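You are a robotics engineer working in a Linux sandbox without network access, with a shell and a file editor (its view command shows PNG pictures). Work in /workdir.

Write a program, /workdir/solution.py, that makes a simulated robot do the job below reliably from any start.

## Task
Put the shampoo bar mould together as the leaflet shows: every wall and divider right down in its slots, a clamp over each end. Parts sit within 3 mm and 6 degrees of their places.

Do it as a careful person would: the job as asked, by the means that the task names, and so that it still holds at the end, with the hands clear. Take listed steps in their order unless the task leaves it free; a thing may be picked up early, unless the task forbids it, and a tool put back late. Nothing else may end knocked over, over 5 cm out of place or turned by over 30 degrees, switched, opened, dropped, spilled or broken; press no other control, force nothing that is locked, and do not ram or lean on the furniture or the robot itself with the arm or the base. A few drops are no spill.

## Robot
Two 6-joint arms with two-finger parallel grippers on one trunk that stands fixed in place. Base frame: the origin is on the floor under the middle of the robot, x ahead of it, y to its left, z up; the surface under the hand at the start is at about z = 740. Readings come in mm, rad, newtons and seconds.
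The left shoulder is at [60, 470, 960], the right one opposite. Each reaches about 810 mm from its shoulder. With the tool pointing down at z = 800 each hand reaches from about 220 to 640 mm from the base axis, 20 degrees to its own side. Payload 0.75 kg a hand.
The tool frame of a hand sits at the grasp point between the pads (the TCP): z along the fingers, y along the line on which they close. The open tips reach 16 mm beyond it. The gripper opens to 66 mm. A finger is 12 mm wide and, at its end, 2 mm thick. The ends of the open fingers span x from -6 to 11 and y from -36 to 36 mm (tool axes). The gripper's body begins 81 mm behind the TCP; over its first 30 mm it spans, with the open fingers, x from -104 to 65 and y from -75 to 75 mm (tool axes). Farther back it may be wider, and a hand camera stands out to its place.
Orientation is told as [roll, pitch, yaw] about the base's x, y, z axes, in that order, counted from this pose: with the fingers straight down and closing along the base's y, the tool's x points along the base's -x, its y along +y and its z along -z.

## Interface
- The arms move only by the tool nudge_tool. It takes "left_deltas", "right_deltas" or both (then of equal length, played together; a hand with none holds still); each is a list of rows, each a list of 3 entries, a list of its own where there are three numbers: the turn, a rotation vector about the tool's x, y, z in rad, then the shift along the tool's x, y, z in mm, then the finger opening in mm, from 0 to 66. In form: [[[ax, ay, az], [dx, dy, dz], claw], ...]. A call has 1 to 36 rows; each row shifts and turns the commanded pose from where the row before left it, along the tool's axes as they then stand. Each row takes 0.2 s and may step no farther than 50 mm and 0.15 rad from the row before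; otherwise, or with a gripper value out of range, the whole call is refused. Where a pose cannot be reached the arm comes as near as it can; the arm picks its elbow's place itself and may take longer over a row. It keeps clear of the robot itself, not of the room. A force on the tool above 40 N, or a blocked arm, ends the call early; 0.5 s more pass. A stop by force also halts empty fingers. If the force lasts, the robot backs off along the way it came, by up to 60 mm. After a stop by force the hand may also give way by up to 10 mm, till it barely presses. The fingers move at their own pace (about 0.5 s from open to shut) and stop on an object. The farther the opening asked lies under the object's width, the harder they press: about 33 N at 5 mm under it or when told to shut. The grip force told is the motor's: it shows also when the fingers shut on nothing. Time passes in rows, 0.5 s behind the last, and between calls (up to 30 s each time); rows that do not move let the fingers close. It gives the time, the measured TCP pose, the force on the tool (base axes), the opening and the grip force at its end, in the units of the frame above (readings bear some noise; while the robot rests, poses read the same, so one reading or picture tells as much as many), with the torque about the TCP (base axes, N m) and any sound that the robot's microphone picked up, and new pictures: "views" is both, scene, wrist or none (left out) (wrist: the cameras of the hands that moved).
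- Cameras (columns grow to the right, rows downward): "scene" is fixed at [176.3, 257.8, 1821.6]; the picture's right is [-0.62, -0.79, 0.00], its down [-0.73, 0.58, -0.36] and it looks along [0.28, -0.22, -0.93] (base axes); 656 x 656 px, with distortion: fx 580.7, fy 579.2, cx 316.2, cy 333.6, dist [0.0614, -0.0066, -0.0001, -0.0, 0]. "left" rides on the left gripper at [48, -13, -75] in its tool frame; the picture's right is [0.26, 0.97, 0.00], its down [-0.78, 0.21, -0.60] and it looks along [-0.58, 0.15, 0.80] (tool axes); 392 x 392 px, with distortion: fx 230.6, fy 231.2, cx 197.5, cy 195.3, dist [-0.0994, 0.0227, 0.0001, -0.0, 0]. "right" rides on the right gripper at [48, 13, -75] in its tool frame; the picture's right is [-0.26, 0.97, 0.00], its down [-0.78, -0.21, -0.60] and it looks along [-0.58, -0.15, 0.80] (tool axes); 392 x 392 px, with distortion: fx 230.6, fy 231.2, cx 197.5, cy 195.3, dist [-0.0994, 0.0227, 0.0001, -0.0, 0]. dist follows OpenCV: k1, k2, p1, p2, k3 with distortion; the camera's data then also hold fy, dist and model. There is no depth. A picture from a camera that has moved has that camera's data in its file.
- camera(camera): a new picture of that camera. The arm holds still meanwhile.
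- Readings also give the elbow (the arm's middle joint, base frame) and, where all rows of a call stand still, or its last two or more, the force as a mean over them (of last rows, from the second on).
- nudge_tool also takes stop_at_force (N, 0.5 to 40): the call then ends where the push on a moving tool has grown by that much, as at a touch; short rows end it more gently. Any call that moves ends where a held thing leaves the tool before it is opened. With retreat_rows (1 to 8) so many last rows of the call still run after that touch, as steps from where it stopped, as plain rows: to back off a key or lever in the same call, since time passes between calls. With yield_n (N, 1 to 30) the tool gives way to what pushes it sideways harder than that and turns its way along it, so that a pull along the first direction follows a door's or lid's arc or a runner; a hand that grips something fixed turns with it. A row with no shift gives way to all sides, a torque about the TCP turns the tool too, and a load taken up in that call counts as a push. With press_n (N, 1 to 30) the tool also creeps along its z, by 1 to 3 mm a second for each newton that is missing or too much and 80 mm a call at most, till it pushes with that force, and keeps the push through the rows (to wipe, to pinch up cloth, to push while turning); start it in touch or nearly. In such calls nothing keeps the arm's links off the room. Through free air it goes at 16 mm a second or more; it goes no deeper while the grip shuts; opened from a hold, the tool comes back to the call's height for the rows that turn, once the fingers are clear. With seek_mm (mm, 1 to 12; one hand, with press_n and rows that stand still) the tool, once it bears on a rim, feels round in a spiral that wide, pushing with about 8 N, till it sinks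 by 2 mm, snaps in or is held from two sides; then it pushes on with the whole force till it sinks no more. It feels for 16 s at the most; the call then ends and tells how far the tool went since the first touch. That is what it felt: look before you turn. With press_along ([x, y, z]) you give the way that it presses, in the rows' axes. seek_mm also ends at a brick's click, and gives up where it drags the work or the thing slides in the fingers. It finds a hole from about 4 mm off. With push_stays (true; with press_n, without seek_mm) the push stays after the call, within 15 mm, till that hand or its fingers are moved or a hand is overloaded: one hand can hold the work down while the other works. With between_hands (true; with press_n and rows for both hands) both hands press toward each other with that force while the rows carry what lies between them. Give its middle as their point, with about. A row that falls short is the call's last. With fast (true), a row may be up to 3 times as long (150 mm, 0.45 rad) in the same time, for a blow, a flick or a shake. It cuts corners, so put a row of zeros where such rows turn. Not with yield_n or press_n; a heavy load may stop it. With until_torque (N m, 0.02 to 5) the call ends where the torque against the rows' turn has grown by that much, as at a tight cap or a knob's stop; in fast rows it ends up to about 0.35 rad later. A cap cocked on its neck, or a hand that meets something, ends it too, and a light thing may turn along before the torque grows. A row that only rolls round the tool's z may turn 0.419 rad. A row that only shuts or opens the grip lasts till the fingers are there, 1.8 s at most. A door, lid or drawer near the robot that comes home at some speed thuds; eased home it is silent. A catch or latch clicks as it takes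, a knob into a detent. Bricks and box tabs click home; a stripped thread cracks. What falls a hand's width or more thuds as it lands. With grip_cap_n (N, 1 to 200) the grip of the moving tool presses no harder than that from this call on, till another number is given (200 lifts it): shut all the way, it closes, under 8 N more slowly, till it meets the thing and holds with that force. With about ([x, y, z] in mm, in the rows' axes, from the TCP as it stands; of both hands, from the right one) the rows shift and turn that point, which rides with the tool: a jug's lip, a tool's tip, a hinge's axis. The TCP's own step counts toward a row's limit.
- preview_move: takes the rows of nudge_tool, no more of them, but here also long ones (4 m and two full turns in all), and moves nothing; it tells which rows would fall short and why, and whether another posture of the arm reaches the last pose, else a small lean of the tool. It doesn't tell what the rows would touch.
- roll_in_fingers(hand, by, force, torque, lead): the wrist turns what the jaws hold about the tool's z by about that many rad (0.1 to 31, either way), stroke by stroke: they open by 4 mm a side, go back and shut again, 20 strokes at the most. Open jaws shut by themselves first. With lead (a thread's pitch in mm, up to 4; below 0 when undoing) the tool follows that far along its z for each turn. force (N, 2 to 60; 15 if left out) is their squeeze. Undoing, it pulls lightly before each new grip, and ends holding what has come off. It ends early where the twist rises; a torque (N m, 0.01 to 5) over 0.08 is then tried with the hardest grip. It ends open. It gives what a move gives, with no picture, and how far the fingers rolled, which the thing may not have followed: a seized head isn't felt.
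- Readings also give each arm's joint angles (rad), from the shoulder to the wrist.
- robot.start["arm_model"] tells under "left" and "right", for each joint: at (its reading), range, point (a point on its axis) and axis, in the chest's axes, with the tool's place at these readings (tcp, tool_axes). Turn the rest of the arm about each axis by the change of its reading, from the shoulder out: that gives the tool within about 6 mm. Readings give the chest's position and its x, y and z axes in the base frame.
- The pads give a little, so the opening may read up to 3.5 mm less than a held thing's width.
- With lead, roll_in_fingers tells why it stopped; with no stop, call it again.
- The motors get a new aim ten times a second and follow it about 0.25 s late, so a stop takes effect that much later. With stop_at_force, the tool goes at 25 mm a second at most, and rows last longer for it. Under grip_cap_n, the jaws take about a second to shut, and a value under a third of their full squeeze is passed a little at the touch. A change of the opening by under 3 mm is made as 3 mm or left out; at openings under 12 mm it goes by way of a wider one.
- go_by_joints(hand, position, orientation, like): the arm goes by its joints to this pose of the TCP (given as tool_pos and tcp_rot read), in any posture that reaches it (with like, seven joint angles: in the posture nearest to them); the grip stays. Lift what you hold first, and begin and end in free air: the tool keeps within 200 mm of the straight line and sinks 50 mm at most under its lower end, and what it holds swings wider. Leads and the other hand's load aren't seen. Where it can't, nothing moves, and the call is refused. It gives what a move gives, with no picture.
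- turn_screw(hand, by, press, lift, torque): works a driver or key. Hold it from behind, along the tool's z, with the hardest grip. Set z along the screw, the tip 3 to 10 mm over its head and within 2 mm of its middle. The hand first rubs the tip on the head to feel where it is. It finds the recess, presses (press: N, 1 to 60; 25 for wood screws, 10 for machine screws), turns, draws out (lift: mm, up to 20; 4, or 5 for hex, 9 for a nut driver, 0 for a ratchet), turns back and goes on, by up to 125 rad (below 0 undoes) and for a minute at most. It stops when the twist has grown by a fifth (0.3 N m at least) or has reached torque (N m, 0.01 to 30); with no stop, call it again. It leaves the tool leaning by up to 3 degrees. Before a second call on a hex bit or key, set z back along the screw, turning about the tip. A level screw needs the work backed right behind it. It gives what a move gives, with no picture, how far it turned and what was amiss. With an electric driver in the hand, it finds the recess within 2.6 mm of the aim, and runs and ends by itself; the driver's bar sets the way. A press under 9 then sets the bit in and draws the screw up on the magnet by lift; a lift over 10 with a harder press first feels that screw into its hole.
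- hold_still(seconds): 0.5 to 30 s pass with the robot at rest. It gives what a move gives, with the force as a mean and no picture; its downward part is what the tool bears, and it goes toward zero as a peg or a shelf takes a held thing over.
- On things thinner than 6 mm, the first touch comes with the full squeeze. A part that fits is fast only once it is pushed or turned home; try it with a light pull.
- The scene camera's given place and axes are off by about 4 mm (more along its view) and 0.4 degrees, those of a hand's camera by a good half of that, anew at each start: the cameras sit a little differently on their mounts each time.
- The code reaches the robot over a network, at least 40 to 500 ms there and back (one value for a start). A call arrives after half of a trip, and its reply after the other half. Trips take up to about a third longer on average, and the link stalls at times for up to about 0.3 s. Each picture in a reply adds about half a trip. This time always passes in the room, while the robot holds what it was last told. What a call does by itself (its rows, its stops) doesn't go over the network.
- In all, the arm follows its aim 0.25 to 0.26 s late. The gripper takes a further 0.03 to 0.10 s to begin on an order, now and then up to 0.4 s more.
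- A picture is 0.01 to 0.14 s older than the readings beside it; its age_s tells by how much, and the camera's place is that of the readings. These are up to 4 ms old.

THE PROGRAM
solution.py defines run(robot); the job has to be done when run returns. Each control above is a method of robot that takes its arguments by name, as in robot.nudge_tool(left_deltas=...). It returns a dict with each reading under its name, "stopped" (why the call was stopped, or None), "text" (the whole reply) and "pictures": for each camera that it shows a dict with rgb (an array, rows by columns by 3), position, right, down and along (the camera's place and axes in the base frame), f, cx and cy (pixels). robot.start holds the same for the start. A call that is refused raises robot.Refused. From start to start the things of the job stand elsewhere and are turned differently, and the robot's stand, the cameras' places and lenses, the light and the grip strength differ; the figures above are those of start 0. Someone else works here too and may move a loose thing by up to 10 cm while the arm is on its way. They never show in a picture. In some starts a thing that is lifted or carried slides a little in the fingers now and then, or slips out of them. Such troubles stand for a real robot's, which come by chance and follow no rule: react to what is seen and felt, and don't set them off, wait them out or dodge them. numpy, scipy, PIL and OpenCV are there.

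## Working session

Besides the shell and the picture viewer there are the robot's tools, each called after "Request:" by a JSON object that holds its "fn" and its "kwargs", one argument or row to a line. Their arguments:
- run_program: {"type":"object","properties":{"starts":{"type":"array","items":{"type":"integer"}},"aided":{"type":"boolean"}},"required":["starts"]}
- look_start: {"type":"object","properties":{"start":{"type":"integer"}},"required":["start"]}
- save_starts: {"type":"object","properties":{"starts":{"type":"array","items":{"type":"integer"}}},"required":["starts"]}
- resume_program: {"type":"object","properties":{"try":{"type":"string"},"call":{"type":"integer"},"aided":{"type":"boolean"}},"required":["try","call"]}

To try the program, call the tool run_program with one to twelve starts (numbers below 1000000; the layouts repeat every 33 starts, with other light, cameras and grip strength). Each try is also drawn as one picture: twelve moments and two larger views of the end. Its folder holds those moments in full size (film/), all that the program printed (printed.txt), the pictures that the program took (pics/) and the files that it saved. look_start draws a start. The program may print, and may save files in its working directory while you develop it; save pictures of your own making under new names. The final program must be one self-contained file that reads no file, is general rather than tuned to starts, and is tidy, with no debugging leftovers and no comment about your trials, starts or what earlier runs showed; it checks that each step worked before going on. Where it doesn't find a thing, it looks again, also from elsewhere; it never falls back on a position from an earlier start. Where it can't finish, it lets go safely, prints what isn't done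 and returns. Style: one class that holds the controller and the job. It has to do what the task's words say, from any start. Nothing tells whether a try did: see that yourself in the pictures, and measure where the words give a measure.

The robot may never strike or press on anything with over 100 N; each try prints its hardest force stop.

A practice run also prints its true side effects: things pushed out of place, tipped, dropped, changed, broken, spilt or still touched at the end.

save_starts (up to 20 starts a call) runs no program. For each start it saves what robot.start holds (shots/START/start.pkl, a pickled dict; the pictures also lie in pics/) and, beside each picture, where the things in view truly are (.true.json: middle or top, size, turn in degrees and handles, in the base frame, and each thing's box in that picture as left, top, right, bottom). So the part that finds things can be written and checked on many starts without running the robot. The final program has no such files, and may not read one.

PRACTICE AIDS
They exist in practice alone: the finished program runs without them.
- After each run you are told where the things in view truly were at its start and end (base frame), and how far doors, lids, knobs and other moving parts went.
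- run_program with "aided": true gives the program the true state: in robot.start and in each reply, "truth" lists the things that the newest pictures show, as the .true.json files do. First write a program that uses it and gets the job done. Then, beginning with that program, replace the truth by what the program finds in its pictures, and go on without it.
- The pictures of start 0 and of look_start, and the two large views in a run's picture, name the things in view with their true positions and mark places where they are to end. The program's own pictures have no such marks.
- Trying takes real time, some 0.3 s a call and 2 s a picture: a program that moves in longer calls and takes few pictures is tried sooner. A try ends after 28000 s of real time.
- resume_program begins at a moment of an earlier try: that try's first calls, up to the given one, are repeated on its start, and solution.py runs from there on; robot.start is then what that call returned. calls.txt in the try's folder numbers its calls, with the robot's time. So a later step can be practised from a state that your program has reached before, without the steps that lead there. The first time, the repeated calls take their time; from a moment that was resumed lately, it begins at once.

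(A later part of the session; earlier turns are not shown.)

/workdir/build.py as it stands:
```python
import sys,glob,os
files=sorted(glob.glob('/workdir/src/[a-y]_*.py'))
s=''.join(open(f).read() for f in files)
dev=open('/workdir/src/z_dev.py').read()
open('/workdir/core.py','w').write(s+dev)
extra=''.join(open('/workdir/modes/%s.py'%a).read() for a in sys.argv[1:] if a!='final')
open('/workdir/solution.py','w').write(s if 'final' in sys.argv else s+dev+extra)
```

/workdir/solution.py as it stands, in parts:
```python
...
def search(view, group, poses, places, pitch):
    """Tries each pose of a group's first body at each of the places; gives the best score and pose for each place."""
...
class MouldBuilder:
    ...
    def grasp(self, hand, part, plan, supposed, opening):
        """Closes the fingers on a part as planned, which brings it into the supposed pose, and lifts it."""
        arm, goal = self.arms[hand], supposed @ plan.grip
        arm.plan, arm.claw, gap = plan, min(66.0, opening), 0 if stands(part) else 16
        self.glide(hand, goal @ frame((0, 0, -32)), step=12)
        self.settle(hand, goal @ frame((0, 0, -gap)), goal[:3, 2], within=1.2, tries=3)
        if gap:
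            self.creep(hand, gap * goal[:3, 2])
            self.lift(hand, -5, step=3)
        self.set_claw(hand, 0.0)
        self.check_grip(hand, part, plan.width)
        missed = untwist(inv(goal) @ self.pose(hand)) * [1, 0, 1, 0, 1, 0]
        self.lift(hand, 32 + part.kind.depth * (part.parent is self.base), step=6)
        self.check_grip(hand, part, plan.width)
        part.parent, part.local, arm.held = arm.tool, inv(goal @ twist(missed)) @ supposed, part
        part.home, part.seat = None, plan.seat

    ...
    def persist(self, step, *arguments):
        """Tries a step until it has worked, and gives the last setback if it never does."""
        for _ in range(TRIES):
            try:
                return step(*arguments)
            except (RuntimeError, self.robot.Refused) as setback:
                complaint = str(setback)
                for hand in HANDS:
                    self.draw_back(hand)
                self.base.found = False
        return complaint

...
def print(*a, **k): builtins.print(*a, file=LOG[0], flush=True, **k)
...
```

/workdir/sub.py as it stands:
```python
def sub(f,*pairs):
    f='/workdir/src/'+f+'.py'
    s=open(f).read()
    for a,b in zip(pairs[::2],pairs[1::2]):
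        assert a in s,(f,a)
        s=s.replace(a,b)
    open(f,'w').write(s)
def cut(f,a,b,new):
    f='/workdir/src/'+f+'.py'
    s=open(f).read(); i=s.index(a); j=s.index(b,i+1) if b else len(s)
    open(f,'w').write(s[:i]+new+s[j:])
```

```bash
cd /workdir && sed -n '/== DROP/,$p' runs/035_start162/log.txt | cut -c1-150 | sed 's/#.*//' | head -90; cat src/e_motion.py | sed -n 60,212p
```

```text
== DROP right clamp [425 -368 812]
  !! SETBACK dropped t 884.9 L 85 l w 66.1 z 936 r w 0.0 z 840
    C86 scene base [0.92 0.63] abs [-4.6 6.1] yaw -46 true 134
    L87 board 0.88 abs [-0.1 9.3] yaw -90 true -90 
    L88 board 0.94 abs [-0.2 9.1] yaw -90 true -90 
    K89 at [442 -395] [0.86 0.66] abs [-1.0 9.9 5.3] dyaw -1 tilt 90 up [0.16 0.99 -0.02] 6s
== stand up right
    L90 clamp 0.85 abs [-1.5 10.1 3.4] dyaw -0 tilt 90 
    L91 clamp 0.86 abs [-1.2 10.0 3.2] dyaw -0 tilt 90 
  !! SETBACK the clamp is not in the fingers t 958.6 L 91 l w 66.1 z 975 r w 0.0 z 782
    C92 scene base [0.93 0.64] abs [-4.6 6.0] yaw -46 true 134
    L93 board 0.88 abs [-1.7 9.0] yaw -90 true -90 
    L94 board 0.88 abs [-1.7 9.0] yaw -90 true -90 
    K95 at [374 -381] [0.86 0.60] abs [-1.6 9.8 3.2] dyaw 0 tilt 90 up [0.07 0.99 -0.10] 7s
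== stand up right
    L96 clamp 0.88 abs [-2.3 9.8 2.9] dyaw 1 tilt 90 
    L97 clamp 0.85 abs [-2.1 9.7 2.9] dyaw 1 tilt 90 
  !! SETBACK the clamp is not in the fingers t 1026.4 L 97 l w 66.1 z 976 r w 0.0 z 781
    C98 scene base [0.93 0.64] abs [-4.6 6.0] yaw -46 true 134
    L99 board 0.89 abs [-1.8 9.0] yaw -90 true -90 
    L100 board 0.92 abs [-1.8 9.0] yaw -89 true -90 
    K101 at [366 -370] [0.83 0.68] abs [-2.0 10.5 2.7] dyaw 0 tilt 90 up [0.07 0.99 -0.13] 7s
== stand up right
    L102 clamp 0.86 abs [-2.7 10.4 3.3] dyaw -0 tilt 90 
    L103 clamp 0.83 abs [-2.6 10.6 3.2] dyaw 0 tilt 90 
  !! SETBACK the clamp is not in the fingers t 1093.2 L 103 l w 66.1 z 976 r w 0.0 z 780
    C104 scene base [0.92 0.64] abs [-4.6 6.0] yaw -46 true 134
    L105 board 0.88 abs [-1.9 8.9] yaw -89 true -90 
    L106 board 0.89 abs [-1.8 8.9] yaw -90 true -90 
    K107 at [358 -365] [0.81 0.67] abs [-2.6 10.4 2.8] dyaw 0 tilt 90 up [0.09 0.98 -0.18] 7s
== stand up right
    L108 clamp 0.88 abs [-3.5 10.9 2.6] dyaw 0 tilt 90 
    L109 clamp 0.85 abs [-3.4 11.0 2.6] dyaw 0 tilt 90 
  !! SETBACK the clamp is not in the fingers t 1160.0 L 109 l w 66.1 z 976 r w 0.0 z 779
    C110 scene base [0.92 0.65] abs [-4.6 6.0] yaw -46 true 134
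    L111 board 0.89 abs [-1.9 8.7] yaw -89 true -90 
    L112 board 0.94 abs [-1.9 8.7] yaw -89 true -90 
    K113 at [355 -363] [0.88 0.65] abs [-3.5 9.5 2.0] dyaw 0 tilt 104 up [0.05 0.95 -0.31] 6s
== stand up right
    L114 clamp 0.88 abs [-6.0 8.7 3.0] dyaw -0 tilt 104 
    L115 clamp 0.83 abs [-5.5 9.4 2.8] dyaw 0 tilt 104 
    L116 clamp 0.96 abs [-6.1 6.6 0.1] dyaw 0 tilt 90 
    L117 clamp 0.90 abs [-6.1 6.5 0.1] dyaw 0 tilt 90 
    L118 clamp 0.90 abs [-5.7 9.0 -2.2] dyaw 0 tilt 0 
== pick right clamp [295 -205 761] t 1338.5
    L119 base 0.97 abs [-7.1 10.5] yaw -46 true 134 
    L120 clamp 0.93 abs [-5.7 8.8 -2.1] dyaw 0 tilt 0 
  plan cost 0.10 tilt 0 lean -18 tips [0 0 9] w 13.1 
    L121 base 0.97 abs [-7.3 10.7] yaw -47 true 134 
    L122 clamp 0.89 rel [-0.4 -0.7 -0.1] 
    L123 clamp 0.89 rel [-1.3 -0.7 0.2] 
    L124 clamp 0.87 rel [-1.3 -0.3 0.2] 
  in1 clamp near [-1.4 -0.2 17.2] far [-1.2 0.3 23.1] F [0 2 3] 
  down 6s  near [-0.5 0.4 -1.2] far [-0.5 0.1 -0.7] F [-5 -4 4] 
    L125 clamp 0.89 rel [-1.2 0.1 -0.2] 
  centre1  near [-0.6 0.8 -0.7] far [-0.6 0.3 0.2] F [-5 -4 4] 
    L126 clamp 0.92 rel [-0.4 0.1 -0.4] 
  sits [0.1 0.0 -0.8 0.1 -0.2 -0.0]
== pick left clamp [411 358 770] t 1413.2
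    L127 base 0.95 abs [-7.3 11.0] yaw -47 true 134 
    L128 clamp 0.80 abs [-6.7 3.0 2.9] dyaw 1 tilt 4 
== DROP left clamp [407 359 839]
  !! SETBACK dropped t 1444.3 L 128 l w 0.0 z 865 r w 66.1 z 977
    C129 scene base [0.92 0.66] abs [-4.5 6.1] yaw -46 true 134
    L130 board 0.90 abs [-3.8 4.5] yaw -96 true -96 
    L131 board 0.90 abs [-3.8 4.5] yaw -95 true -96 
    K132 at [390 319] [0.87 0.58] abs [-6.4 3.6 3.6] dyaw 0 tilt 90 up [0.08 0.99 -0.10] 5s
== stand up left
    L133 clamp 0.83 abs [-6.9 3.4 6.3] dyaw -1 tilt 90 
    L134 clamp 0.87 abs [-6.1 2.6 5.9] dyaw 0 tilt 90 
    L135 clamp 0.96 abs [-3.6 8.5 2.2] dyaw -1 tilt 90 
    L136 clamp 0.85 abs [-3.8 8.4 2.2] dyaw -1 tilt 90 
    L137 clamp 0.94 abs [-2.5 7.5 -1.3] dyaw -1 tilt 0 
== pick left clamp [289 239 762] t 1633.6
    L138 base 0.93 abs [-4.2 5.1] yaw -47 true 134 
    L139 clamp 0.92 abs [-2.9 8.3 -1.4] dyaw -1 tilt 0 
  plan cost 0.10 tilt 0 lean -18 tips [0 0 9] w 13.1 
    L140 base 0.95 abs [-4.1 4.8] yaw -47 true 134 
    L141 clamp 0.92 rel [1.3 0.1 -1.4] 
    L142 clamp 0.91 rel [1.2 0.6 -1.8] 
    L143 clamp 0.88 rel [2.0 0.2 -1.8] 
  in1 clamp near [-2.0 0.3 15.4] far [-1.8 -0.2 23.4] F [0 -1 3] 
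  down 6s  near [-0.7 -1.5 -1.1] far [-0.7 -0.5 -1.1] F [0 -2 4] 
    L144 clamp 0.91 rel [0.6 -0.1 -0.5] 
  centre1  near [0.2 -1.4 -0.8] far [0.2 -0.6 -0.2] F [0 -2 4] 
    L145 clamp 0.94 rel [0.5 -0.0 -0.5] 
  sits [-0.3 -1.4 -0.9 -0.3 -0.4 0.0]
== end t 1712.9 fitted 11
        if not done:
            arm.command, arm.command_known = self.read_pose(hand), False
        arm.tool.local = self.pose(hand)
        return done

    def follow(self, hand, path, free=True):
        """Leads the joints through a path of readings. Each is commanded ahead by its sag and by its play."""
        arm = self.arms[hand]
        start = reached = inverse(hand, self.read_pose(hand))
        aim, way, run, commands = inverse(hand, arm.command), np.zeros(6), np.zeros(6), []
        for q in path:
            moves = (np.abs(q - reached) > 7e-4) | ((q - reached) * way > 0)
            run = np.where(moves & ((q - reached) * way <= 0), 0, run) + moves * np.abs(q - reached)
            way = np.where(moves, np.sign(q - reached), way)
            sag = arm.lag[:6] + usual_sag(q)
            taut = np.where(moves, reached + sag + 0.8 * way * arm.lag[6:], aim)
            if ((taut - aim) * way).max() > 8e-3 and np.abs(q - reached).max() < 0.04:
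                commands.append(np.where((taut - aim) * way > 0, taut, aim))
            reached, aim = np.where(moves, q, reached), np.where(moves, q + sag + way * arm.lag[6:], aim)
            commands.append(aim)
        done = self.send(hand, [forward(hand, np.clip(c, *COMMAND_RANGE)) for c in commands])
        if done and free:
            self.learn_lag(hand, start, way * (run > 3e-3))
        return done

    def learn_lag(self, hand, start, way):
        """One Kalman step on the sag and the play of the joints that have just slid in free air."""
        arm, q = self.arms[hand], inverse(hand, self.read_pose(hand))
        lag, moved = inverse(hand, arm.command) - q - usual_sag(q), way != 0
        arm.lag_doubt += np.diag(np.repeat([1, 0.01], 6)) * (3e-4 + 0.006 * np.linalg.norm(q - start)) ** 2
        scatter = np.linalg.pinv(joint_rates(hand, q) / np.repeat([0.35, 2.3e-3], 3)[:, None])
        noise = (scatter @ scatter.T + 7e-4 ** 2 * np.eye(6))[np.ix_(moved, moved)]
        H = np.hstack([np.eye(6), np.diag(way)])[moved]
        gain = arm.lag_doubt @ H.T @ np.linalg.inv(H @ arm.lag_doubt @ H.T + noise)
        arm.lag += gain @ np.clip(lag[moved] - H @ arm.lag, -0.025, 0.025)
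        arm.lag_doubt -= gain @ H @ arm.lag_doubt
        arm.lag[6:] = np.clip(arm.lag[6:], 0.4 * JOINT_PLAY, 2 * JOINT_PLAY)

    def line(self, hand, start, goals, step):
        """The joints along straight lines through true poses, about step mm apart."""
        path = []
        for goal in goals:
            d = untwist(inv(start) @ goal)
            count = int(max(np.linalg.norm(d[:3]), 200 * np.linalg.norm(d[3:])) / step) + 1
            path += [self.joints(hand, self.within_reach(hand, blend(start, goal, k / count))) for k in range(1, count + 1)]
            start = goal
        return path

    def glide(self, hand, *goals, step=8.0, free=True):
        return self.follow(hand, self.line(hand, self.pose(hand), goals, step), free)

    def slide(self, hand, *shifts, step=3.0):
        """Shifts the command without turning it, which the arm follows best."""
        commands = [self.arms[hand].command]
        for shift in shifts:
            count = int(np.linalg.norm(shift) / step) + 1
            commands += [shifted(commands[-1], np.asarray(shift) * k / count) for k in range(1, count + 1)]
        return self.send(hand, commands[1:])

    def creep(self, hand, way):
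        """Goes along a way in short steps until the tool meets something, and eases off there."""
        heading = way / np.linalg.norm(way)
        self.slide(hand, 4 * heading, step=2)
        before = np.array(self.reading[hand + '_contact_force'])
        for _ in range(round(way @ heading / 2) - 2):
            if not self.slide(hand, 2 * heading, step=1.2) or (before - self.reading[hand + '_contact_force']) @ heading > 7:
                self.slide(hand, -5 * heading)
                break

    def settle(self, hand, goal, heading=(0, 0, -1), points=((0, 0, 0),), within=0.6, tries=4):
        """Brings the given points of the tool over their goals, with the play taken up for a move along heading."""
        q = self.joints(hand, goal)
        run_up = 6e-3 * np.sign(self.joints(hand, shifted(goal, heading)) - q)
        for k in range(tries):
            self.follow(hand, self.line(hand, self.pose(hand), [goal], 8)[:-1] + [q - run_up, q - run_up / 2, q])
            miss = apply(self.pose(hand), points) - apply(goal, points)
            if np.linalg.norm(miss * [1, 1, 0.4], axis=1).max() < within * (1 + 0.2 * k):
                break

    def within_reach(self, hand, T, room=0.0):
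        """The pose drawn toward the shoulder as far as the arm needs."""
        toward = (shoulder(hand) - wrist_of(T)) * [1, 1, 0]
        for _ in range(150):
            q = self.joints(hand, T)
            if q[1] + room < JOINT_RANGE[1, 1] and q[2] - room > JOINT_RANGE[0, 2]:
                break
            T = shifted(T, toward / np.linalg.norm(toward))
        return T

    def travel(self, hand, goal):
        """Goes up, across above everything, and down to a pose."""
        arm = self.arms[hand]
        if arm.sightings:
            T, shift, turn = min(reversed(arm.sightings), key=lambda s: pose_distance(s[0], goal))
            swing = rot((0, 0, bearing(hand, goal) - bearing(hand, T)))
            arm.shift, arm.turn = swing @ shift, swing @ turn @ swing.T
        start = self.pose(hand)
        up, over = [self.within_reach(hand, shifted(T, (0, 0, max(0, TRAVEL_Z - T[2, 3])))) for T in (start, goal)]
        turn = wrap(np.arctan2(*over[1::-1, 1]) - np.arctan2(*up[1::-1, 1]))
        ways = [self.swing(hand, up, over, angle) for angle in (turn, turn - 2 * np.pi * np.sign(turn))]
        ways = [way for way in ways if min(map(joint_room, way)) > -0.02 and np.abs(np.diff(way, axis=0)).max() < 0.5]
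        ends = self.joints(hand, up), self.joints(hand, over)
        across = ways[0] if ways else list(np.linspace(*ends, int(np.abs(ends[1] - ends[0]).max() / 0.08) + 2))
        done = self.follow(hand, self.line(hand, start, [up], 20) + across)
        if done and not arm.command_known:
            self.go_by_joints(hand, across[-1])
        require(done and self.glide(hand, goal, step=15), f'the {hand} arm was stopped on its way')

    def swing(self, hand, start, goal, angle):
        """The joints for a straight move of the wrist while the hand turns by an angle about the vertical."""
        rest = rotvec(start[:3, :3].T @ rot((0, 0, -angle)) @ goal[:3, :3])
        span = max(np.linalg.norm(wrist_of(goal) - wrist_of(start)) / 28, abs(angle) / 0.11, np.linalg.norm(rest) / 0.08)
        path = []
        for share in (1 - np.cos(np.linspace(0, np.pi, int(1.3 * span) + 2))) / 2:
            R = rot((0, 0, share * angle)) @ start[:3, :3] @ rot(share * rest)
            wrist = wrist_of(start) * (1 - share) + wrist_of(goal) * share
            path.append(self.joints(hand, frame(wrist + HAND * R[:, 2], R)))
        return path

    def go_by_joints(self, hand, q):
        """Moves by an absolute command, after which the commanded pose is known."""
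        arm, T = self.arms[hand], forward(hand, q)
        angles = Rotation.from_matrix(T[:3, :3] @ FINGERS_DOWN).as_euler('xyz')
        try:
            self.reading = self.robot.go_by_joints(hand=hand, position=T[:3, 3].tolist(), orientation=angles.tolist(),
                                                   like=np.insert(q, 2, 0).tolist())
        except self.robot.Refused:
            return
        arm.command_known = not self.reading['stopped']
        arm.command = T if arm.command_known else self.read_pose(hand)
        arm.tool.local = self.pose(hand)

    def set_claw(self, hand, opening):
        arm = self.arms[hand]
        arm.claw = opening
        self.send(hand, [arm.command] * 2)
        return self.reading[hand + '_width']

    def lift(self, hand, height, step=8.0):
        goal = shifted(self.pose(hand), (0, 0, height))
        self.glide(hand, goal, step=step, free=False)
        shortfall = (goal - self.pose(hand))[2, 3]
        if shortfall > 10:
            self.slide(hand, (0, 0, shortfall), step=step)

    def park(self, hand):
        """Takes a hand out of the way of the other one and of the scene camera."""
        arm = self.arms[hand]
        x, y, z = (130, 170, 970) if arm.held is None else (270, 300, 960)
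        goal = flat(x, y * SIDE[hand], z) @ flat(0, 0, 0, -SIDE[hand] * (1.3 if arm.held is None else 0.7)) @ frame(r=FINGERS_DOWN)
        if pose_distance(goal, self.pose(hand)) > 40:
            self.travel(hand, goal)
```

```bash
cd /workdir && cat src/a_geom.py src/b_arm.py && sed -n 1,62p src/e_motion.py
```

```text
"""Puts the shampoo bar mould together.

Lengths are in mm and angles in rad. Poses are 4 x 4 matrices. The things on the bench are box models whose
edges are fitted to the pictures; the arms are steered in joint space, where their play can be allowed for.
"""
import itertools
from types import SimpleNamespace as NS

import cv2
import numpy as np
from scipy.linalg import block_diag
from scipy.spatial.transform import Rotation


# ---------------------------------------------------------------- poses

def rot(v):
    return cv2.Rodrigues(np.asarray(v, float))[0]


def rotvec(R):
    return Rotation.from_matrix(R).as_rotvec()


def frame(p=(0, 0, 0), r=(0, 0, 0)):
    """The pose at the place p, turned by the matrix or rotation vector r."""
    T, r = np.eye(4), np.asarray(r, float)
    T[:3, :3] = r if r.ndim == 2 else rot(r)
    T[:3, 3] = p
    return T


def flat(x, y, z, yaw=0.0):
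    return frame((x, y, z), (0, 0, yaw))


def yaw_of(T):
    return np.arctan2(T[1, 0], T[0, 0])


def wrap(angle, period=2 * np.pi):
    return (angle + period / 2) % period - period / 2


def inv(T):
    return frame(-T[:3, :3].T @ T[:3, 3], T[:3, :3].T)


def apply(T, points):
    return np.asarray(points, float) @ T[:3, :3].T + T[:3, 3]


def twist(d):
    return frame(d[:3], d[3:])


def untwist(T):
    return np.r_[T[:3, 3], rotvec(T[:3, :3])]


def blend(A, B, share):
    return A @ twist(share * untwist(inv(A) @ B))


def shifted(T, shift):
    return frame(T[:3, 3] + shift, T[:3, :3])


def turned(point, turn):
    """The motion that turns about a point."""
    return frame(point, turn) @ frame(-np.asarray(point, float))


# ---------------------------------------------------------------- arms

HANDS = ('left', 'right')
SIDE = {'left': 1, 'right': -1}
OTHER = {'left': 'right', 'right': 'left'}
UPPER_ARM, FOREARM, HAND = np.array([59.55, 0, 300]), 300.0, 199.7
# The elbow is kept well bent, since a straight arm reads its own friction as a great force.
JOINT_RANGE = np.array([[-3.0, -1.75, 0.56, -1.5, 0.2, -3.0], [3.0, 1.215, 3.0, 1.5, 2.17, 3.0]])
COMMAND_RANGE = np.array([[-3.04, -1.8, 0.205, -3.0, 0.1, -3.04], [3.04, 1.2205, 3.1, 3.0, 2.19, 3.04]])
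JOINT_PLAY = np.array([2.8, 15, 7.5, 2.5, 2.5, 3]) * 1e-3
FINGERS_DOWN = np.diag([-1.0, 1, -1])
FINGER_TIP = 16.0
TRAVEL_Z = 905.0
# The front edge and the top of the deck on which the arms stand.
DECK_X, DECK_Z = 200.0, 845.0
# Balls (x, y, z, radius) that enclose a hand and its cameras.
HAND_BALLS = np.array([(0, 0, -5, 38), (0, 0, -50, 55), (-70, 0, -100, 42), (40, 0, -95, 35), (0, 45, -95, 35),
                       (0, -45, -95, 35), (0, 0, -150, 55), (0, 0, -200, 45)], float)


def shoulder(hand):
    return np.array([60, 470 * SIDE[hand], 960.0])


def forward(hand, q):
    s = -SIDE[hand]
    waist, forearm = rot((0, 0, s * q[0])), rot((0, q[1] + q[2], 0))
    wrist = shoulder(hand) + waist @ (rot((0, q[1], 0)) @ UPPER_ARM + FOREARM * forearm[:, 2])
    R = waist @ forearm @ rot((0, 0, s * q[3])) @ rot((0, q[4], 0)) @ rot((0, 0, s * q[5]))
    return frame(wrist + HAND * R[:, 2], R)


def wrist_of(T):
    return T[:3, 3] - HAND * T[:3, 2]


def arm_balls(hand, T):
    """Balls that enclose the whole arm with its tool at T."""
    q = inverse(hand, T)
    elbow = shoulder(hand) + rot((0, 0, -SIDE[hand] * q[0])) @ rot((0, q[1], 0)) @ UPPER_ARM
    links = np.vstack([np.linspace(shoulder(hand), elbow, 9), np.linspace(elbow, wrist_of(T), 9)])
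    return np.vstack([np.c_[links, np.full(len(links), 52)], np.c_[apply(T, HAND_BALLS[:, :3]), HAND_BALLS[:, 3]]])


def deck_room(T):
    """How far a hand at T is from the robot's deck."""
    x, _, z = apply(T, HAND_BALLS[:, :3]).T
    return (np.hypot(np.maximum(x - DECK_X, 0), np.maximum(z - DECK_Z, 0)) - HAND_BALLS[:, 3]).min()


def bearing(hand, T):
    return np.arctan2(*(T[:3, 3] - shoulder(hand))[1::-1])


def inverse(hand, T):
    """The joint angles for a tool pose, elbow up; beyond its reach the arm points that way."""
    s, upper = -SIDE[hand], np.linalg.norm(UPPER_ARM)
    x, y, z = wrist_of(T) - shoulder(hand)
    bend = np.arccos(np.clip((x * x + y * y + z * z - upper ** 2 - FOREARM ** 2) / (2 * upper * FOREARM), -1, 1))
    pitch = np.arctan2(np.hypot(x, y), z) - np.arctan2(FOREARM * np.sin(bend), upper + FOREARM * np.cos(bend))
    kink, waist = np.arctan2(UPPER_ARM[0], UPPER_ARM[2]), np.arctan2(y, x)
    W = (rot((0, 0, waist)) @ rot((0, pitch + bend, 0))).T @ T[:3, :3]
    return np.array([s * waist, pitch - kink, bend + kink, s * np.arctan2(W[1, 2], W[0, 2]),
                     np.arccos(np.clip(W[2, 2], -1, 1)), s * np.arctan2(W[2, 1], -W[2, 0])])


def joint_room(q):
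    """How far the joints are from their nearest limit."""
    return min((q - JOINT_RANGE[0]).min(), (JOINT_RANGE[1] - q).min())


def joint_rates(hand, q):
    """How the tool shifts and turns with each joint."""
    back = inv(forward(hand, q))
    return np.stack([untwist(back @ forward(hand, q + 1e-4 * e)) / 1e-4 for e in np.eye(6)], 1)


def usual_sag(q):
    """By how much the command differs from the reading of joints that bear the arm's weight."""
    return np.array([0, -0.028 * np.sin(q[1] + 0.2), -0.008, 0, 0, 0])


def pose_distance(A, B):
    d = untwist(inv(A) @ B)
    return np.linalg.norm(d[:3]) + 100 * np.linalg.norm(d[3:])


def strain(q):
    """A cost for postures near the limits, where the arm is hard to steer finely."""
    room = joint_room(q)
    return 100.0 - room if room < 0.03 else 4 * max(0, 0.25 - room) + 2 * max(0, 0.55 - q[4])


def hold(tips, lean):
    """The tool's pose with its fingertips at a point, closing along y and leaning toward -x, where its camera is."""
    return frame(tips, (0, -lean, 0)) @ frame(r=FINGERS_DOWN) @ frame((0, 0, -FINGER_TIP))


# ---------------------------------------------------------------- the controller and the job

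class MouldBuilder:
    """Steers both arms and puts the mould together."""

    def __init__(self, robot):
        self.robot = robot
        self.reading = robot.start
        self.arms = {hand: self.new_arm(hand) for hand in HANDS}
        self.base = loose(BASE, name='base', hand=None)
        self.boards = {hand: loose(PARTS_BOARD, name='parts board', hand=hand, drawn=np.zeros(3)) for hand in HANDS}
        self.parts = [loose(CLAMP.shape, name=CLAMP.name, hand=hand, kind=CLAMP, seat=None) for hand in HANDS]
        for hand in HANDS:
            for kind, x, y in HOLDERS[hand]:
                home = flat(x, y, 9 + kind.height / 2)
                self.parts.append(body(kind.shape, home, self.boards[hand], name=kind.name, hand=hand, kind=kind,
                                       home=home, holder=home, seat=None))

    def new_arm(self, hand):
        self.reading = {**self.reading, **self.robot.camera(camera=hand)}
        read, picture = self.read_pose(hand), self.reading['pictures'][hand]
        tool = body(gripper(66), read)
        camera = body(None, true_mount(picture, inv(read) @ camera_pose(picture), hand), tool)
        return NS(tool=tool, camera=camera, held=None, plan=None, claw=66.0, command=read, command_known=False,
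                  lag=np.r_[np.zeros(6), JOINT_PLAY], lag_doubt=np.diag(np.r_[np.full(6, 8e-3), 0.2 * JOINT_PLAY] ** 2),
                  shift=np.zeros(3), turn=np.eye(3), sightings=[])

    # ------------------------------------------------------------ moving

    def read_pose(self, hand):
        R = Rotation.from_euler('xyz', self.reading[hand + '_tcp_rot']).as_matrix() @ FINGERS_DOWN
        return frame(self.reading[hand + '_tool_pos'], R)

    def pose(self, hand):
        """Where the tool truly is: its reading, put right by what the pictures have shown."""
        arm, T = self.arms[hand], self.read_pose(hand)
        return frame(T[:3, 3] + arm.shift, arm.turn @ T[:3, :3])

    def joints(self, hand, T):
        """The joint readings at which the tool is truly at T."""
        arm = self.arms[hand]
        return inverse(hand, frame(T[:3, 3] - arm.shift, arm.turn.T @ T[:3, :3]))

    def send(self, hand, commands):
        """Plays commanded poses, and tells whether all of them were played."""
        arm, rows = self.arms[hand], []
        for T in commands:
            start, d = arm.command, untwist(inv(arm.command) @ T)
            count = int(max(np.linalg.norm(d[:3]) / 45, np.linalg.norm(d[3:]) / 0.14)) + 1
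            for k in range(1, count + 1):
                goal = start @ twist(d * k / count)
                step = untwist(inv(arm.command) @ goal)
                rows.append([step[3:].tolist(), step[:3].tolist(), float(arm.claw)])
                arm.command = goal
        done = True
        while rows and done:
            self.reading, rows = self.robot.nudge_tool(**{hand + '_deltas': rows[:36]}), rows[36:]
            done = not self.reading['stopped'] and 'out of reach' not in self.reading['text']
        if not done:
            arm.command, arm.command_known = self.read_pose(hand), False
        arm.tool.local = self.pose(hand)
```

```bash
cd /workdir && cat > p21.py <<'EOF'
from sub import *
sub('e_motion', "float(arm.claw)]", "min(66.0, float(arm.claw))]")
sub('g_job', "plan, min(66.0, opening), 0 if", "plan, opening, 0 if")
sub('g_job', "except (RuntimeError, self.robot.Refused) as setback:", "except (RuntimeError, ValueError, self.robot.Refused) as setback:")
EOF
python p21.py && python build.py final && wc solution.py && awk 'length>135' solution.py | wc -l && (python -m pyflakes solution.py 2>&1 | head) ; python - <<'EOF'
import re,ast
s=open('/workdir/solution.py').read()
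t=ast.parse(s)
names=set()
for n in ast.walk(t):
    if isinstance(n,ast.FunctionDef): names.add(n.name)
for n in t.body:
    if isinstance(n,ast.Assign):
        for x in ast.walk(n.targets[0]):
            if isinstance(x,ast.Name): names.add(x.id)
print([n for n in names if len(re.findall(r'\b%s\b'%n,s))<2])
print([l for l in s.split('\n') if re.search(r'open\(|print\(|truth|pickle|start \d|trial|debug',l)])
print(max(map(len,s.split('\n'))))
EOF
```

```text
 1655 11637 89525 solution.py
3
python3.13: No module named pyflakes
['__init__']
['            print(f\'Not done, as {complaint or "parts keep coming loose"}:\', \', \'.join(kind.name for _, kind, _ in self.open_steps()))']
139
```

Request:
{"fn": "run_program", "kwargs": {
  "starts": [200,201,202,203,204,205,206,207,208,209,210,211],
  "aided": false
}}

```text
start 200: the program ran to its end; ended at 791 s after 481 calls; force stops 0; side effects: none; picture: runs/036_start200/film.png
truly, at the start (base frame, mm): mould base middle [567.0, 63.0, 752.0], turned -87.0 degrees; mould side middle [496.0, 383.0, 780.0], turned -88.0 degrees; mould end middle [651.0, -168.0, 774.0], turned -90.0 degrees; mould clamp middle [389.0, -196.0, 767.0], turned -151.0 degrees; mould side middle [561.0, 386.0, 780.0], turned -88.0 degrees; mould end middle [651.0, -312.0, 774.0], turned -90.0 degrees; mould clamp middle [380.0, 419.0, 767.0], turned -139.0 degrees; long divider middle [630.0, 388.0, 774.0], turned -88.0 degrees; short divider middle [516.0, -168.0, 780.0], turned -90.0 degrees; short divider middle [516.0, -312.0, 780.0], turned -90.0 degrees; short divider middle [581.0, -168.0, 780.0], turned -90.0 degrees; short divider middle [581.0, -312.0, 780.0], turned -90.0 degrees; parts board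 middle [551.0, -240.0, 759.0], turned -90.0 degrees
truly, at the end (base frame, mm): mould base middle [335.0, 58.0, 752.0], turned -56.0 degrees; mould side middle [382.0, 89.0, 783.0], turned 124.0 degrees; mould end middle [277.0, 144.0, 789.0], turned -146.0 degrees; mould clamp middle [394.0, -29.0, 810.0], turned -146.0 degrees; mould side middle [289.0, 26.0, 783.0], turned -56.0 degrees; mould end middle [394.0, -30.0, 789.0], turned 34.0 degrees; mould clamp middle [277.0, 144.0, 810.0], turned -146.0 degrees; long divider middle [336.0, 57.0, 789.0], turned -56.0 degrees; short divider middle [370.0, 7.0, 795.0], turned 34.0 degrees; short divider middle [347.0, 41.0, 795.0], turned 34.0 degrees; short divider middle [325.0, 74.0, 795.0], turned -146.0 degrees; short divider middle [303.0, 107.0, 795.0], turned 34.0 degrees

start 201: the program ran to its end; ended at 891 s after 478 calls; force stops 0; side effects: none; picture: runs/036_start201/film.png
truly, at the start (base frame, mm): mould base middle [569.0, 19.0, 752.0], turned -89.0 degrees; mould side middle [500.0, 324.0, 780.0], turned -93.0 degrees; mould end middle [655.0, -213.0, 774.0], turned -90.0 degrees; mould clamp middle [429.0, -314.0, 772.0], turned -12.0 degrees; mould side middle [564.0, 320.0, 780.0], turned -93.0 degrees; mould end middle [655.0, -357.0, 774.0], turned -90.0 degrees; mould clamp middle [412.0, 318.0, 773.0], turned -103.0 degrees; long divider middle [634.0, 317.0, 774.0], turned -93.0 degrees; short divider middle [520.0, -213.0, 780.0], turned -90.0 degrees; short divider middle [520.0, -357.0, 780.0], turned -90.0 degrees; short divider middle [585.0, -213.0, 780.0], turned -90.0 degrees; short divider middle [585.0, -357.0, 780.0], turned -90.0 degrees
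truly, at the end (base frame, mm): mould base middle [319.0, -2.0, 752.0], turned -53.0 degrees; mould side middle [364.0, 32.0, 783.0], turned 127.0 degrees; mould clamp middle [382.0, -86.0, 810.0], turned -144.0 degrees; mould side middle [274.0, -36.0, 783.0], turned -53.0 degrees; mould end middle [256.0, 83.0, 789.0], turned -143.0 degrees; mould clamp middle [256.0, 81.0, 810.0], turned -143.0 degrees; long divider middle [319.0, -1.0, 789.0], turned -53.0 degrees; short divider middle [355.0, -49.0, 795.0], turned 37.0 degrees; short divider middle [331.0, -17.0, 795.0], turned 37.0 degrees; short divider middle [307.0, 15.0, 795.0], turned -143.0 degrees; short divider middle [283.0, 47.0, 795.0], turned 37.0 degrees

start 202: the program ran to its end; ended at 885 s after 467 calls; force stops 0; side effects: none; picture: runs/036_start202/film.png
truly, at the start (base frame, mm): mould base middle [528.0, -18.0, 752.0], turned -89.0 degrees; mould side middle [514.0, 278.0, 780.0], turned -90.0 degrees; mould end middle [655.0, -263.0, 774.0], turned -90.0 degrees; mould clamp middle [370.0, -357.0, 763.0], turned -61.0 degrees; mould side middle [579.0, 278.0, 780.0], turned -90.0 degrees; mould end middle [655.0, -407.0, 774.0], turned -90.0 degrees; mould clamp middle [367.0, 263.0, 763.0], turned 66.0 degrees; long divider middle [649.0, 278.0, 774.0], turned -90.0 degrees; short divider middle [520.0, -263.0, 780.0], turned -90.0 degrees; short divider middle [520.0, -407.0, 780.0], turned -90.0 degrees; short divider middle [585.0, -263.0, 780.0], turned -90.0 degrees; short divider middle [585.0, -407.0, 780.0], turned -90.0 degrees; parts board middle [555.0, -335.0, 759.0], turned -90.0 degrees
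truly, at the end (base frame, mm): mould base middle [352.0, -38.0, 752.0], turned -57.0 degrees; mould side middle [399.0, -8.0, 783.0], turned 123.0 degrees; mould end middle [409.0, -127.0, 789.0], turned 33.0 degrees; mould clamp middle [409.0, -127.0, 810.0], turned -147.0 degrees; mould side middle [305.0, -68.0, 783.0], turned -57.0 degrees; mould end middle [295.0, 50.0, 789.0], turned -147.0 degrees; mould clamp middle [295.0, 51.0, 810.0], turned 34.0 degrees; long divider middle [352.0, -39.0, 789.0], turned -57.0 degrees; short divider middle [384.0, -89.0, 795.0], turned 33.0 degrees; short divider middle [363.0, -55.0, 795.0], turned 33.0 degrees; short divider middle [341.0, -22.0, 795.0], turned -147.0 degrees; short divider middle [319.0, 12.0, 795.0], turned 33.0 degrees

start 203: the program ran to its end; ended at 914 s after 538 calls; force stops 0; side effects: none; picture: runs/036_start203/film.png
truly, at the start (base frame, mm): mould base middle [589.0, 77.0, 752.0], turned -87.0 degrees; mould side middle [520.0, 375.0, 780.0], turned -90.0 degrees; mould end middle [655.0, -163.0, 774.0], turned -90.0 degrees; mould clamp middle [367.0, -219.0, 763.0], turned -70.0 degrees; mould side middle [585.0, 375.0, 780.0], turned -90.0 degrees; mould end middle [655.0, -307.0, 774.0], turned -90.0 degrees; mould clamp middle [355.0, 378.0, 763.0], turned 152.0 degrees; long divider middle [655.0, 375.0, 774.0], turned -90.0 degrees; short divider middle [520.0, -163.0, 780.0], turned -90.0 degrees; short divider middle [520.0, -307.0, 780.0], turned -90.0 degrees; short divider middle [585.0, -163.0, 780.0], turned -90.0 degrees; short divider middle [585.0, -307.0, 780.0], turned -90.0 degrees; parts board middle [555.0, 375.0, 759.0], turned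 -90.0 degrees
truly, at the end (base frame, mm): mould base middle [389.0, 56.0, 752.0], turned -62.0 degrees; mould side middle [438.0, 82.0, 783.0], turned 118.0 degrees; mould end middle [340.0, 149.0, 789.0], turned -152.0 degrees; mould clamp middle [438.0, -37.0, 810.0], turned -152.0 degrees; mould side middle [339.0, 30.0, 783.0], turned -62.0 degrees; mould end middle [439.0, -37.0, 789.0], turned 28.0 degrees; mould clamp middle [339.0, 148.0, 810.0], turned 28.0 degrees; long divider middle [389.0, 57.0, 789.0], turned -62.0 degrees; short divider middle [417.0, 3.0, 795.0], turned -152.0 degrees; short divider middle [398.0, 39.0, 795.0], turned 28.0 degrees; short divider middle [380.0, 74.0, 795.0], turned -152.0 degrees; short divider middle [361.0, 109.0, 795.0], turned 28.0 degrees

start 204: the program ran to its end; ended at 786 s after 457 calls; force stops 0; side effects: none; picture: runs/036_start204/film.png
truly, at the start (base frame, mm): mould base middle [521.0, -44.0, 752.0], turned -86.0 degrees; mould side middle [520.0, 275.0, 780.0], turned -90.0 degrees; mould end middle [657.0, -275.0, 774.0], turned -90.0 degrees; mould clamp middle [415.0, -326.0, 763.0], turned -92.0 degrees; mould side middle [585.0, 275.0, 780.0], turned -90.0 degrees; mould end middle [657.0, -419.0, 774.0], turned -90.0 degrees; mould clamp middle [365.0, 267.0, 763.0], turned -59.0 degrees; long divider middle [655.0, 275.0, 774.0], turned -90.0 degrees; short divider middle [522.0, -275.0, 780.0], turned -90.0 degrees; short divider middle [522.0, -419.0, 780.0], turned -90.0 degrees; short divider middle [587.0, -275.0, 780.0], turned -90.0 degrees; short divider middle [587.0, -419.0, 780.0], turned -90.0 degrees; parts board middle [557.0, -347.0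, 759.0], turned -90.0 degrees
truly, at the end (base frame, mm): mould base middle [326.0, -15.0, 752.0], turned -51.0 degrees; mould side middle [369.0, 21.0, 783.0], turned 129.0 degrees; mould end middle [393.0, -95.0, 789.0], turned 39.0 degrees; mould clamp middle [393.0, -96.0, 810.0], turned -141.0 degrees; mould side middle [283.0, -50.0, 783.0], turned -51.0 degrees; mould end middle [260.0, 67.0, 789.0], turned -141.0 degrees; mould clamp middle [259.0, 67.0, 810.0], turned 39.0 degrees; long divider middle [327.0, -14.0, 789.0], turned -51.0 degrees; short divider middle [365.0, -61.0, 795.0], turned 39.0 degrees; short divider middle [339.0, -30.0, 795.0], turned 39.0 degrees; short divider middle [314.0, 1.0, 795.0], turned 39.0 degrees; short divider middle [289.0, 32.0, 795.0], turned 39.0 degrees

start 205: the program ran to its end; ended at 963 s after 490 calls; force stops 0; side effects: none; picture: runs/036_start205/film.png
truly, at the start (base frame, mm): mould base middle [518.0, 42.0, 752.0], turned -169.0 degrees; mould side middle [524.0, 381.0, 780.0], turned -89.0 degrees; mould end middle [652.0, -186.0, 774.0], turned -91.0 degrees; mould clamp middle [353.0, -225.0, 763.0], turned -161.0 degrees; mould side middle [589.0, 382.0, 780.0], turned -89.0 degrees; mould end middle [650.0, -330.0, 774.0], turned -91.0 degrees; mould clamp middle [392.0, 446.0, 763.0], turned 101.0 degrees; long divider middle [659.0, 383.0, 774.0], turned -89.0 degrees; short divider middle [517.0, -184.0, 780.0], turned -91.0 degrees; short divider middle [515.0, -328.0, 780.0], turned -91.0 degrees; short divider middle [582.0, -185.0, 780.0], turned -91.0 degrees; short divider middle [580.0, -329.0, 780.0], turned -91.0 degrees; parts board middle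 [551.0, -256.0, 759.0], turned -91.0 degrees; parts board middle [559.0, 382.0, 759.0], turned -89.0 degrees; teal t-shirt middle [556.0, -518.0, 776.0], its own corners (two of the hem, then the upper outer ends) [[569.0, -600.0, 746.0], [552.0, -531.0, 745.0], [660.0, -471.0, 745.0], [481.0, -575.0, 745.0]], the middle of its top edge [581.0, -440.0, 750.0], 19% lying open
truly, at the end (base frame, mm): mould base middle [347.0, 50.0, 752.0], turned 133.0 degrees; mould side middle [388.0, 88.0, 783.0], turned 133.0 degrees; mould end middle [275.0, 126.0, 789.0], turned -137.0 degrees; mould clamp middle [417.0, -25.0, 810.0], turned -138.0 degrees; mould side middle [306.0, 12.0, 783.0], turned -47.0 degrees; mould end middle [419.0, -27.0, 789.0], turned 43.0 degrees; mould clamp middle [274.0, 127.0, 810.0], turned -137.0 degrees; long divider middle [347.0, 49.0, 789.0], turned -47.0 degrees; short divider middle [388.0, 5.0, 795.0], turned 43.0 degrees; short divider middle [360.0, 34.0, 795.0], turned 43.0 degrees; short divider middle [333.0, 64.0, 795.0], turned -137.0 degrees; short divider middle [306.0, 93.0, 795.0], turned 43.0 degrees

start 206: the program ran to its end; ended at 937 s after 482 calls; force stops 0; side effects: none; picture: runs/036_start206/film.png
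truly, at the start (base frame, mm): mould base middle [586.0, 68.0, 752.0], turned -90.0 degrees; mould side middle [483.0, 369.0, 780.0], turned -92.0 degrees; mould end middle [655.0, -163.0, 774.0], turned -90.0 degrees; mould clamp middle [366.0, -243.0, 763.0], turned -94.0 degrees; mould side middle [548.0, 367.0, 780.0], turned -92.0 degrees; mould end middle [655.0, -307.0, 774.0], turned -90.0 degrees; mould clamp middle [363.0, 439.0, 767.0], turned -156.0 degrees; long divider middle [618.0, 364.0, 774.0], turned -92.0 degrees; short divider middle [520.0, -163.0, 780.0], turned -90.0 degrees; short divider middle [520.0, -307.0, 780.0], turned -90.0 degrees; short divider middle [585.0, -163.0, 780.0], turned -90.0 degrees; short divider middle [585.0, -307.0, 780.0], turned -90.0 degrees; parts board middle [555.0, -235.0, 759.0], turned -90.0 degrees; parts board middle [518.0, 368.0, 759.0], turned -92.0 degrees
truly, at the end (base frame, mm): mould base middle [349.0, 60.0, 752.0], turned -56.0 degrees; mould side middle [396.0, 91.0, 783.0], turned 124.0 degrees; mould end middle [291.0, 148.0, 789.0], turned -146.0 degrees; mould clamp middle [408.0, -26.0, 810.0], turned -147.0 degrees; mould side middle [303.0, 29.0, 783.0], turned -56.0 degrees; mould end middle [409.0, -27.0, 789.0], turned 34.0 degrees; mould clamp middle [291.0, 147.0, 810.0], turned -146.0 degrees; long divider middle [349.0, 61.0, 789.0], turned -56.0 degrees; short divider middle [383.0, 11.0, 795.0], turned -146.0 degrees; short divider middle [361.0, 44.0, 795.0], turned 34.0 degrees; short divider middle [338.0, 77.0, 795.0], turned -146.0 degrees; short divider middle [316.0, 110.0, 795.0], turned 34.0 degrees

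start 207: the program ran to its end; ended at 767 s after 510 calls; force stops 0; side effects: none; picture: runs/036_start207/film.png
truly, at the start (base frame, mm): mould base middle [525.0, -40.0, 752.0], turned -167.0 degrees; mould side middle [490.0, 254.0, 780.0], turned -78.0 degrees; mould end middle [655.0, -261.0, 774.0], turned -91.0 degrees; mould clamp middle [409.0, -358.0, 754.0], turned 135.0 degrees; mould side middle [554.0, 267.0, 780.0], turned -78.0 degrees; mould end middle [652.0, -405.0, 774.0], turned -91.0 degrees; mould clamp middle [346.0, 275.0, 767.0], turned -35.0 degrees; long divider middle [623.0, 281.0, 774.0], turned -78.0 degrees; short divider middle [520.0, -258.0, 780.0], turned -91.0 degrees; short divider middle [517.0, -402.0, 780.0], turned -91.0 degrees; short divider middle [585.0, -259.0, 780.0], turned -91.0 degrees; short divider middle [582.0, -403.0, 780.0], turned -91.0 degrees; parts board middle [553.0, -331.0, 759.0], turned -91.0 degrees; parts board middle [525.0, 261.0, 759.0], turned -78.0 degrees
truly, at the end (base frame, mm): mould base middle [348.0, 0.0, 752.0], turned 133.0 degrees; mould side middle [389.0, 39.0, 783.0], turned 133.0 degrees; mould end middle [277.0, 77.0, 789.0], turned -137.0 degrees; mould clamp middle [420.0, -76.0, 810.0], turned -137.0 degrees; mould side middle [307.0, -38.0, 783.0], turned -47.0 degrees; mould end middle [420.0, -76.0, 789.0], turned 43.0 degrees; mould clamp middle [276.0, 77.0, 810.0], turned -136.0 degrees; long divider middle [348.0, 1.0, 789.0], turned -47.0 degrees; short divider middle [389.0, -43.0, 795.0], turned 43.0 degrees; short divider middle [362.0, -14.0, 795.0], turned 43.0 degrees; short divider middle [335.0, 15.0, 795.0], turned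 -137.0 degrees; short divider middle [307.0, 45.0, 795.0], turned 43.0 degrees

start 208: the program ran to its end; ended at 1059 s after 507 calls; force stops 0; side effects: none; picture: runs/036_start208/film.png
truly, at the start (base frame, mm): mould base middle [528.0, 114.0, 752.0], turned -7.0 degrees; mould side middle [552.0, 383.0, 780.0], turned -86.0 degrees; mould end middle [705.0, -163.0, 774.0], turned -90.0 degrees; mould clamp middle [505.0, -235.0, 774.0], turned -90.0 degrees; mould side middle [617.0, 387.0, 780.0], turned -86.0 degrees; mould end middle [705.0, -307.0, 774.0], turned -90.0 degrees; mould clamp middle [407.0, 393.0, 767.0], turned -13.0 degrees; long divider middle [687.0, 392.0, 774.0], turned -86.0 degrees; short divider middle [570.0, -163.0, 780.0], turned -90.0 degrees; short divider middle [570.0, -307.0, 780.0], turned -90.0 degrees; short divider middle [635.0, -163.0, 780.0], turned -90.0 degrees; short divider middle [635.0, -307.0, 780.0], turned -90.0 degrees; parts board middle [605.0, -235.0, 759.0], turned -90.0 degrees; parts board middle [587.0, 385.0, 759.0], turned -86.0 degrees
truly, at the end (base frame, mm): mould base middle [382.0, 58.0, 752.0], turned -49.0 degrees; mould side middle [424.0, 94.0, 783.0], turned 131.0 degrees; mould end middle [314.0, 138.0, 789.0], turned -139.0 degrees; mould clamp middle [452.0, -21.0, 810.0], turned -139.0 degrees; mould side middle [340.0, 21.0, 783.0], turned -49.0 degrees; mould end middle [451.0, -21.0, 789.0], turned 41.0 degrees; mould clamp middle [313.0, 136.0, 810.0], turned -138.0 degrees; long divider middle [382.0, 58.0, 789.0], turned -49.0 degrees; short divider middle [422.0, 13.0, 795.0], turned -139.0 degrees; short divider middle [396.0,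 43.0, 795.0], turned 41.0 degrees; short divider middle [370.0, 73.0, 795.0], turned -139.0 degrees; short divider middle [343.0, 103.0, 795.0], turned 41.0 degrees

start 209: the program ran to its end; ended at 941 s after 572 calls; force stops 0; side effects: none; picture: runs/036_start209/film.png
truly, at the start (base frame, mm): mould base middle [486.0, -11.0, 752.0], turned 159.0 degrees; mould side middle [517.0, 305.0, 780.0], turned -90.0 degrees; mould end middle [651.0, -282.0, 774.0], turned -92.0 degrees; mould clamp middle [427.0, -380.0, 773.0], turned -168.0 degrees; mould side middle [582.0, 305.0, 780.0], turned -90.0 degrees; mould end middle [646.0, -426.0, 774.0], turned -92.0 degrees; mould clamp middle [388.0, 376.0, 767.0], turned 32.0 degrees; long divider middle [652.0, 305.0, 774.0], turned -90.0 degrees; short divider middle [516.0, -278.0, 780.0], turned -92.0 degrees; short divider middle [511.0, -422.0, 780.0], turned -92.0 degrees; short divider middle [581.0, -280.0, 780.0], turned -92.0 degrees; short divider middle [576.0, -424.0, 780.0], turned -92.0 degrees; parts board middle [549.0, -351.0, 759.0], turned -92.0 degrees
truly, at the end (base frame, mm): mould base middle [346.0, -25.0, 752.0], turned 129.0 degrees; mould side middle [389.0, 10.0, 783.0], turned 129.0 degrees; mould end middle [650.0, -283.0, 774.0], turned -92.0 degrees; mould clamp middle [425.0, -379.0, 773.0], turned -167.0 degrees; mould side middle [338.0, -15.0, 770.0], turned -46.0 degrees; mould end middle [413.0, -105.0, 801.0], turned 39.0 degrees; mould clamp middle [387.0, 376.0, 767.0], turned 33.0 degrees; long divider middle [650.0, 305.0, 774.0], turned -90.0 degrees; short divider middle [515.0, -277.0, 780.0], turned -92.0 degrees; short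 divider middle [504.0, -421.0, 780.0], turned -92.0 degrees; short divider middle [579.0, -280.0, 780.0], turned -92.0 degrees; short divider middle [569.0, -424.0, 780.0], turned -92.0 degrees
Not done, as the end wall does not sit right down: end wall, end wall, long divider, short divider, short divider, short divider, short divider, clamp, clamp

start 210: the program ran to its end; ended at 711 s after 437 calls; force stops 0; side effects: none; picture: runs/036_start210/film.png
truly, at the start (base frame, mm): mould base middle [504.0, 15.0, 752.0], turned -150.0 degrees; mould side middle [514.0, 327.0, 780.0], turned -87.0 degrees; mould end middle [648.0, -211.0, 774.0], turned -88.0 degrees; mould clamp middle [371.0, -342.0, 767.0], turned -163.0 degrees; mould side middle [579.0, 330.0, 780.0], turned -87.0 degrees; mould end middle [652.0, -355.0, 774.0], turned -88.0 degrees; mould clamp middle [431.0, 407.0, 767.0], turned -97.0 degrees; long divider middle [649.0, 333.0, 774.0], turned -87.0 degrees; short divider middle [513.0, -215.0, 780.0], turned -88.0 degrees; short divider middle [517.0, -359.0, 780.0], turned -88.0 degrees; short divider middle [578.0, -214.0, 780.0], turned -88.0 degrees; short divider middle [582.0, -357.0, 780.0], turned -88.0 degrees
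truly, at the end (base frame, mm): mould base middle [368.0, 33.0, 752.0], turned 131.0 degrees; mould side middle [410.0, 70.0, 783.0], turned 131.0 degrees; mould end middle [299.0, 113.0, 789.0], turned -139.0 degrees; mould clamp middle [437.0, -46.0, 810.0], turned -139.0 degrees; mould side middle [326.0, -3.0, 783.0], turned -49.0 degrees; mould end middle [437.0, -46.0, 789.0], turned 41.0 degrees; mould clamp middle [300.0, 113.0, 810.0], turned -139.0 degrees; long divider middle [368.0, 33.0, 789.0], turned -49.0 degrees; short divider middle [408.0, -12.0, 795.0], turned 41.0 degrees; short divider middle [381.0, 18.0, 795.0], turned 41.0 degrees; short divider middle [355.0, 48.0, 795.0], turned -139.0 degrees; short divider middle [329.0, 79.0, 795.0], turned 41.0 degrees

start 211: the program ran to its end; ended at 761 s after 451 calls; force stops 0; side effects: none; picture: runs/036_start211/film.png
truly, at the start (base frame, mm): mould base middle [539.0, 14.0, 752.0], turned 10.0 degrees; mould side middle [495.0, 290.0, 780.0], turned -88.0 degrees; mould end middle [657.0, -265.0, 774.0], turned -93.0 degrees; mould clamp middle [430.0, -352.0, 772.0], turned -27.0 degrees; mould side middle [560.0, 293.0, 780.0], turned -88.0 degrees; mould end middle [650.0, -409.0, 774.0], turned -93.0 degrees; mould clamp middle [359.0, 279.0, 763.0], turned -83.0 degrees; long divider middle [629.0, 296.0, 774.0], turned -88.0 degrees; short divider middle [522.0, -258.0, 780.0], turned -93.0 degrees; short divider middle [515.0, -402.0, 780.0], turned -93.0 degrees; short divider middle [587.0, -262.0, 780.0], turned -93.0 degrees; short divider middle [580.0, -405.0, 780.0], turned -93.0 degrees; parts board middle [554.0, -332.0, 759.0], turned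 -93.0 degrees; parts board middle [530.0, 292.0, 759.0], turned -88.0 degrees
truly, at the end (base frame, mm): mould base middle [374.0, -4.0, 752.0], turned -46.0 degrees; mould side middle [413.0, 36.0, 783.0], turned 134.0 degrees; mould end middle [300.0, 72.0, 789.0], turned -136.0 degrees; mould clamp middle [447.0, -78.0, 810.0], turned -135.0 degrees; mould side middle [333.0, -42.0, 783.0], turned -46.0 degrees; mould end middle [447.0, -78.0, 789.0], turned 44.0 degrees; mould clamp middle [301.0, 71.0, 810.0], turned -135.0 degrees; long divider middle [374.0, -3.0, 789.0], turned -46.0 degrees; short divider middle [416.0, -46.0, 795.0], turned 44.0 degrees; short divider middle [387.0, -17.0, 795.0], turned 44.0 degrees; short divider middle [359.0, 11.0, 795.0], turned -136.0 degrees; short divider middle [331.0, 40.0, 795.0], turned 44.0 degrees
```

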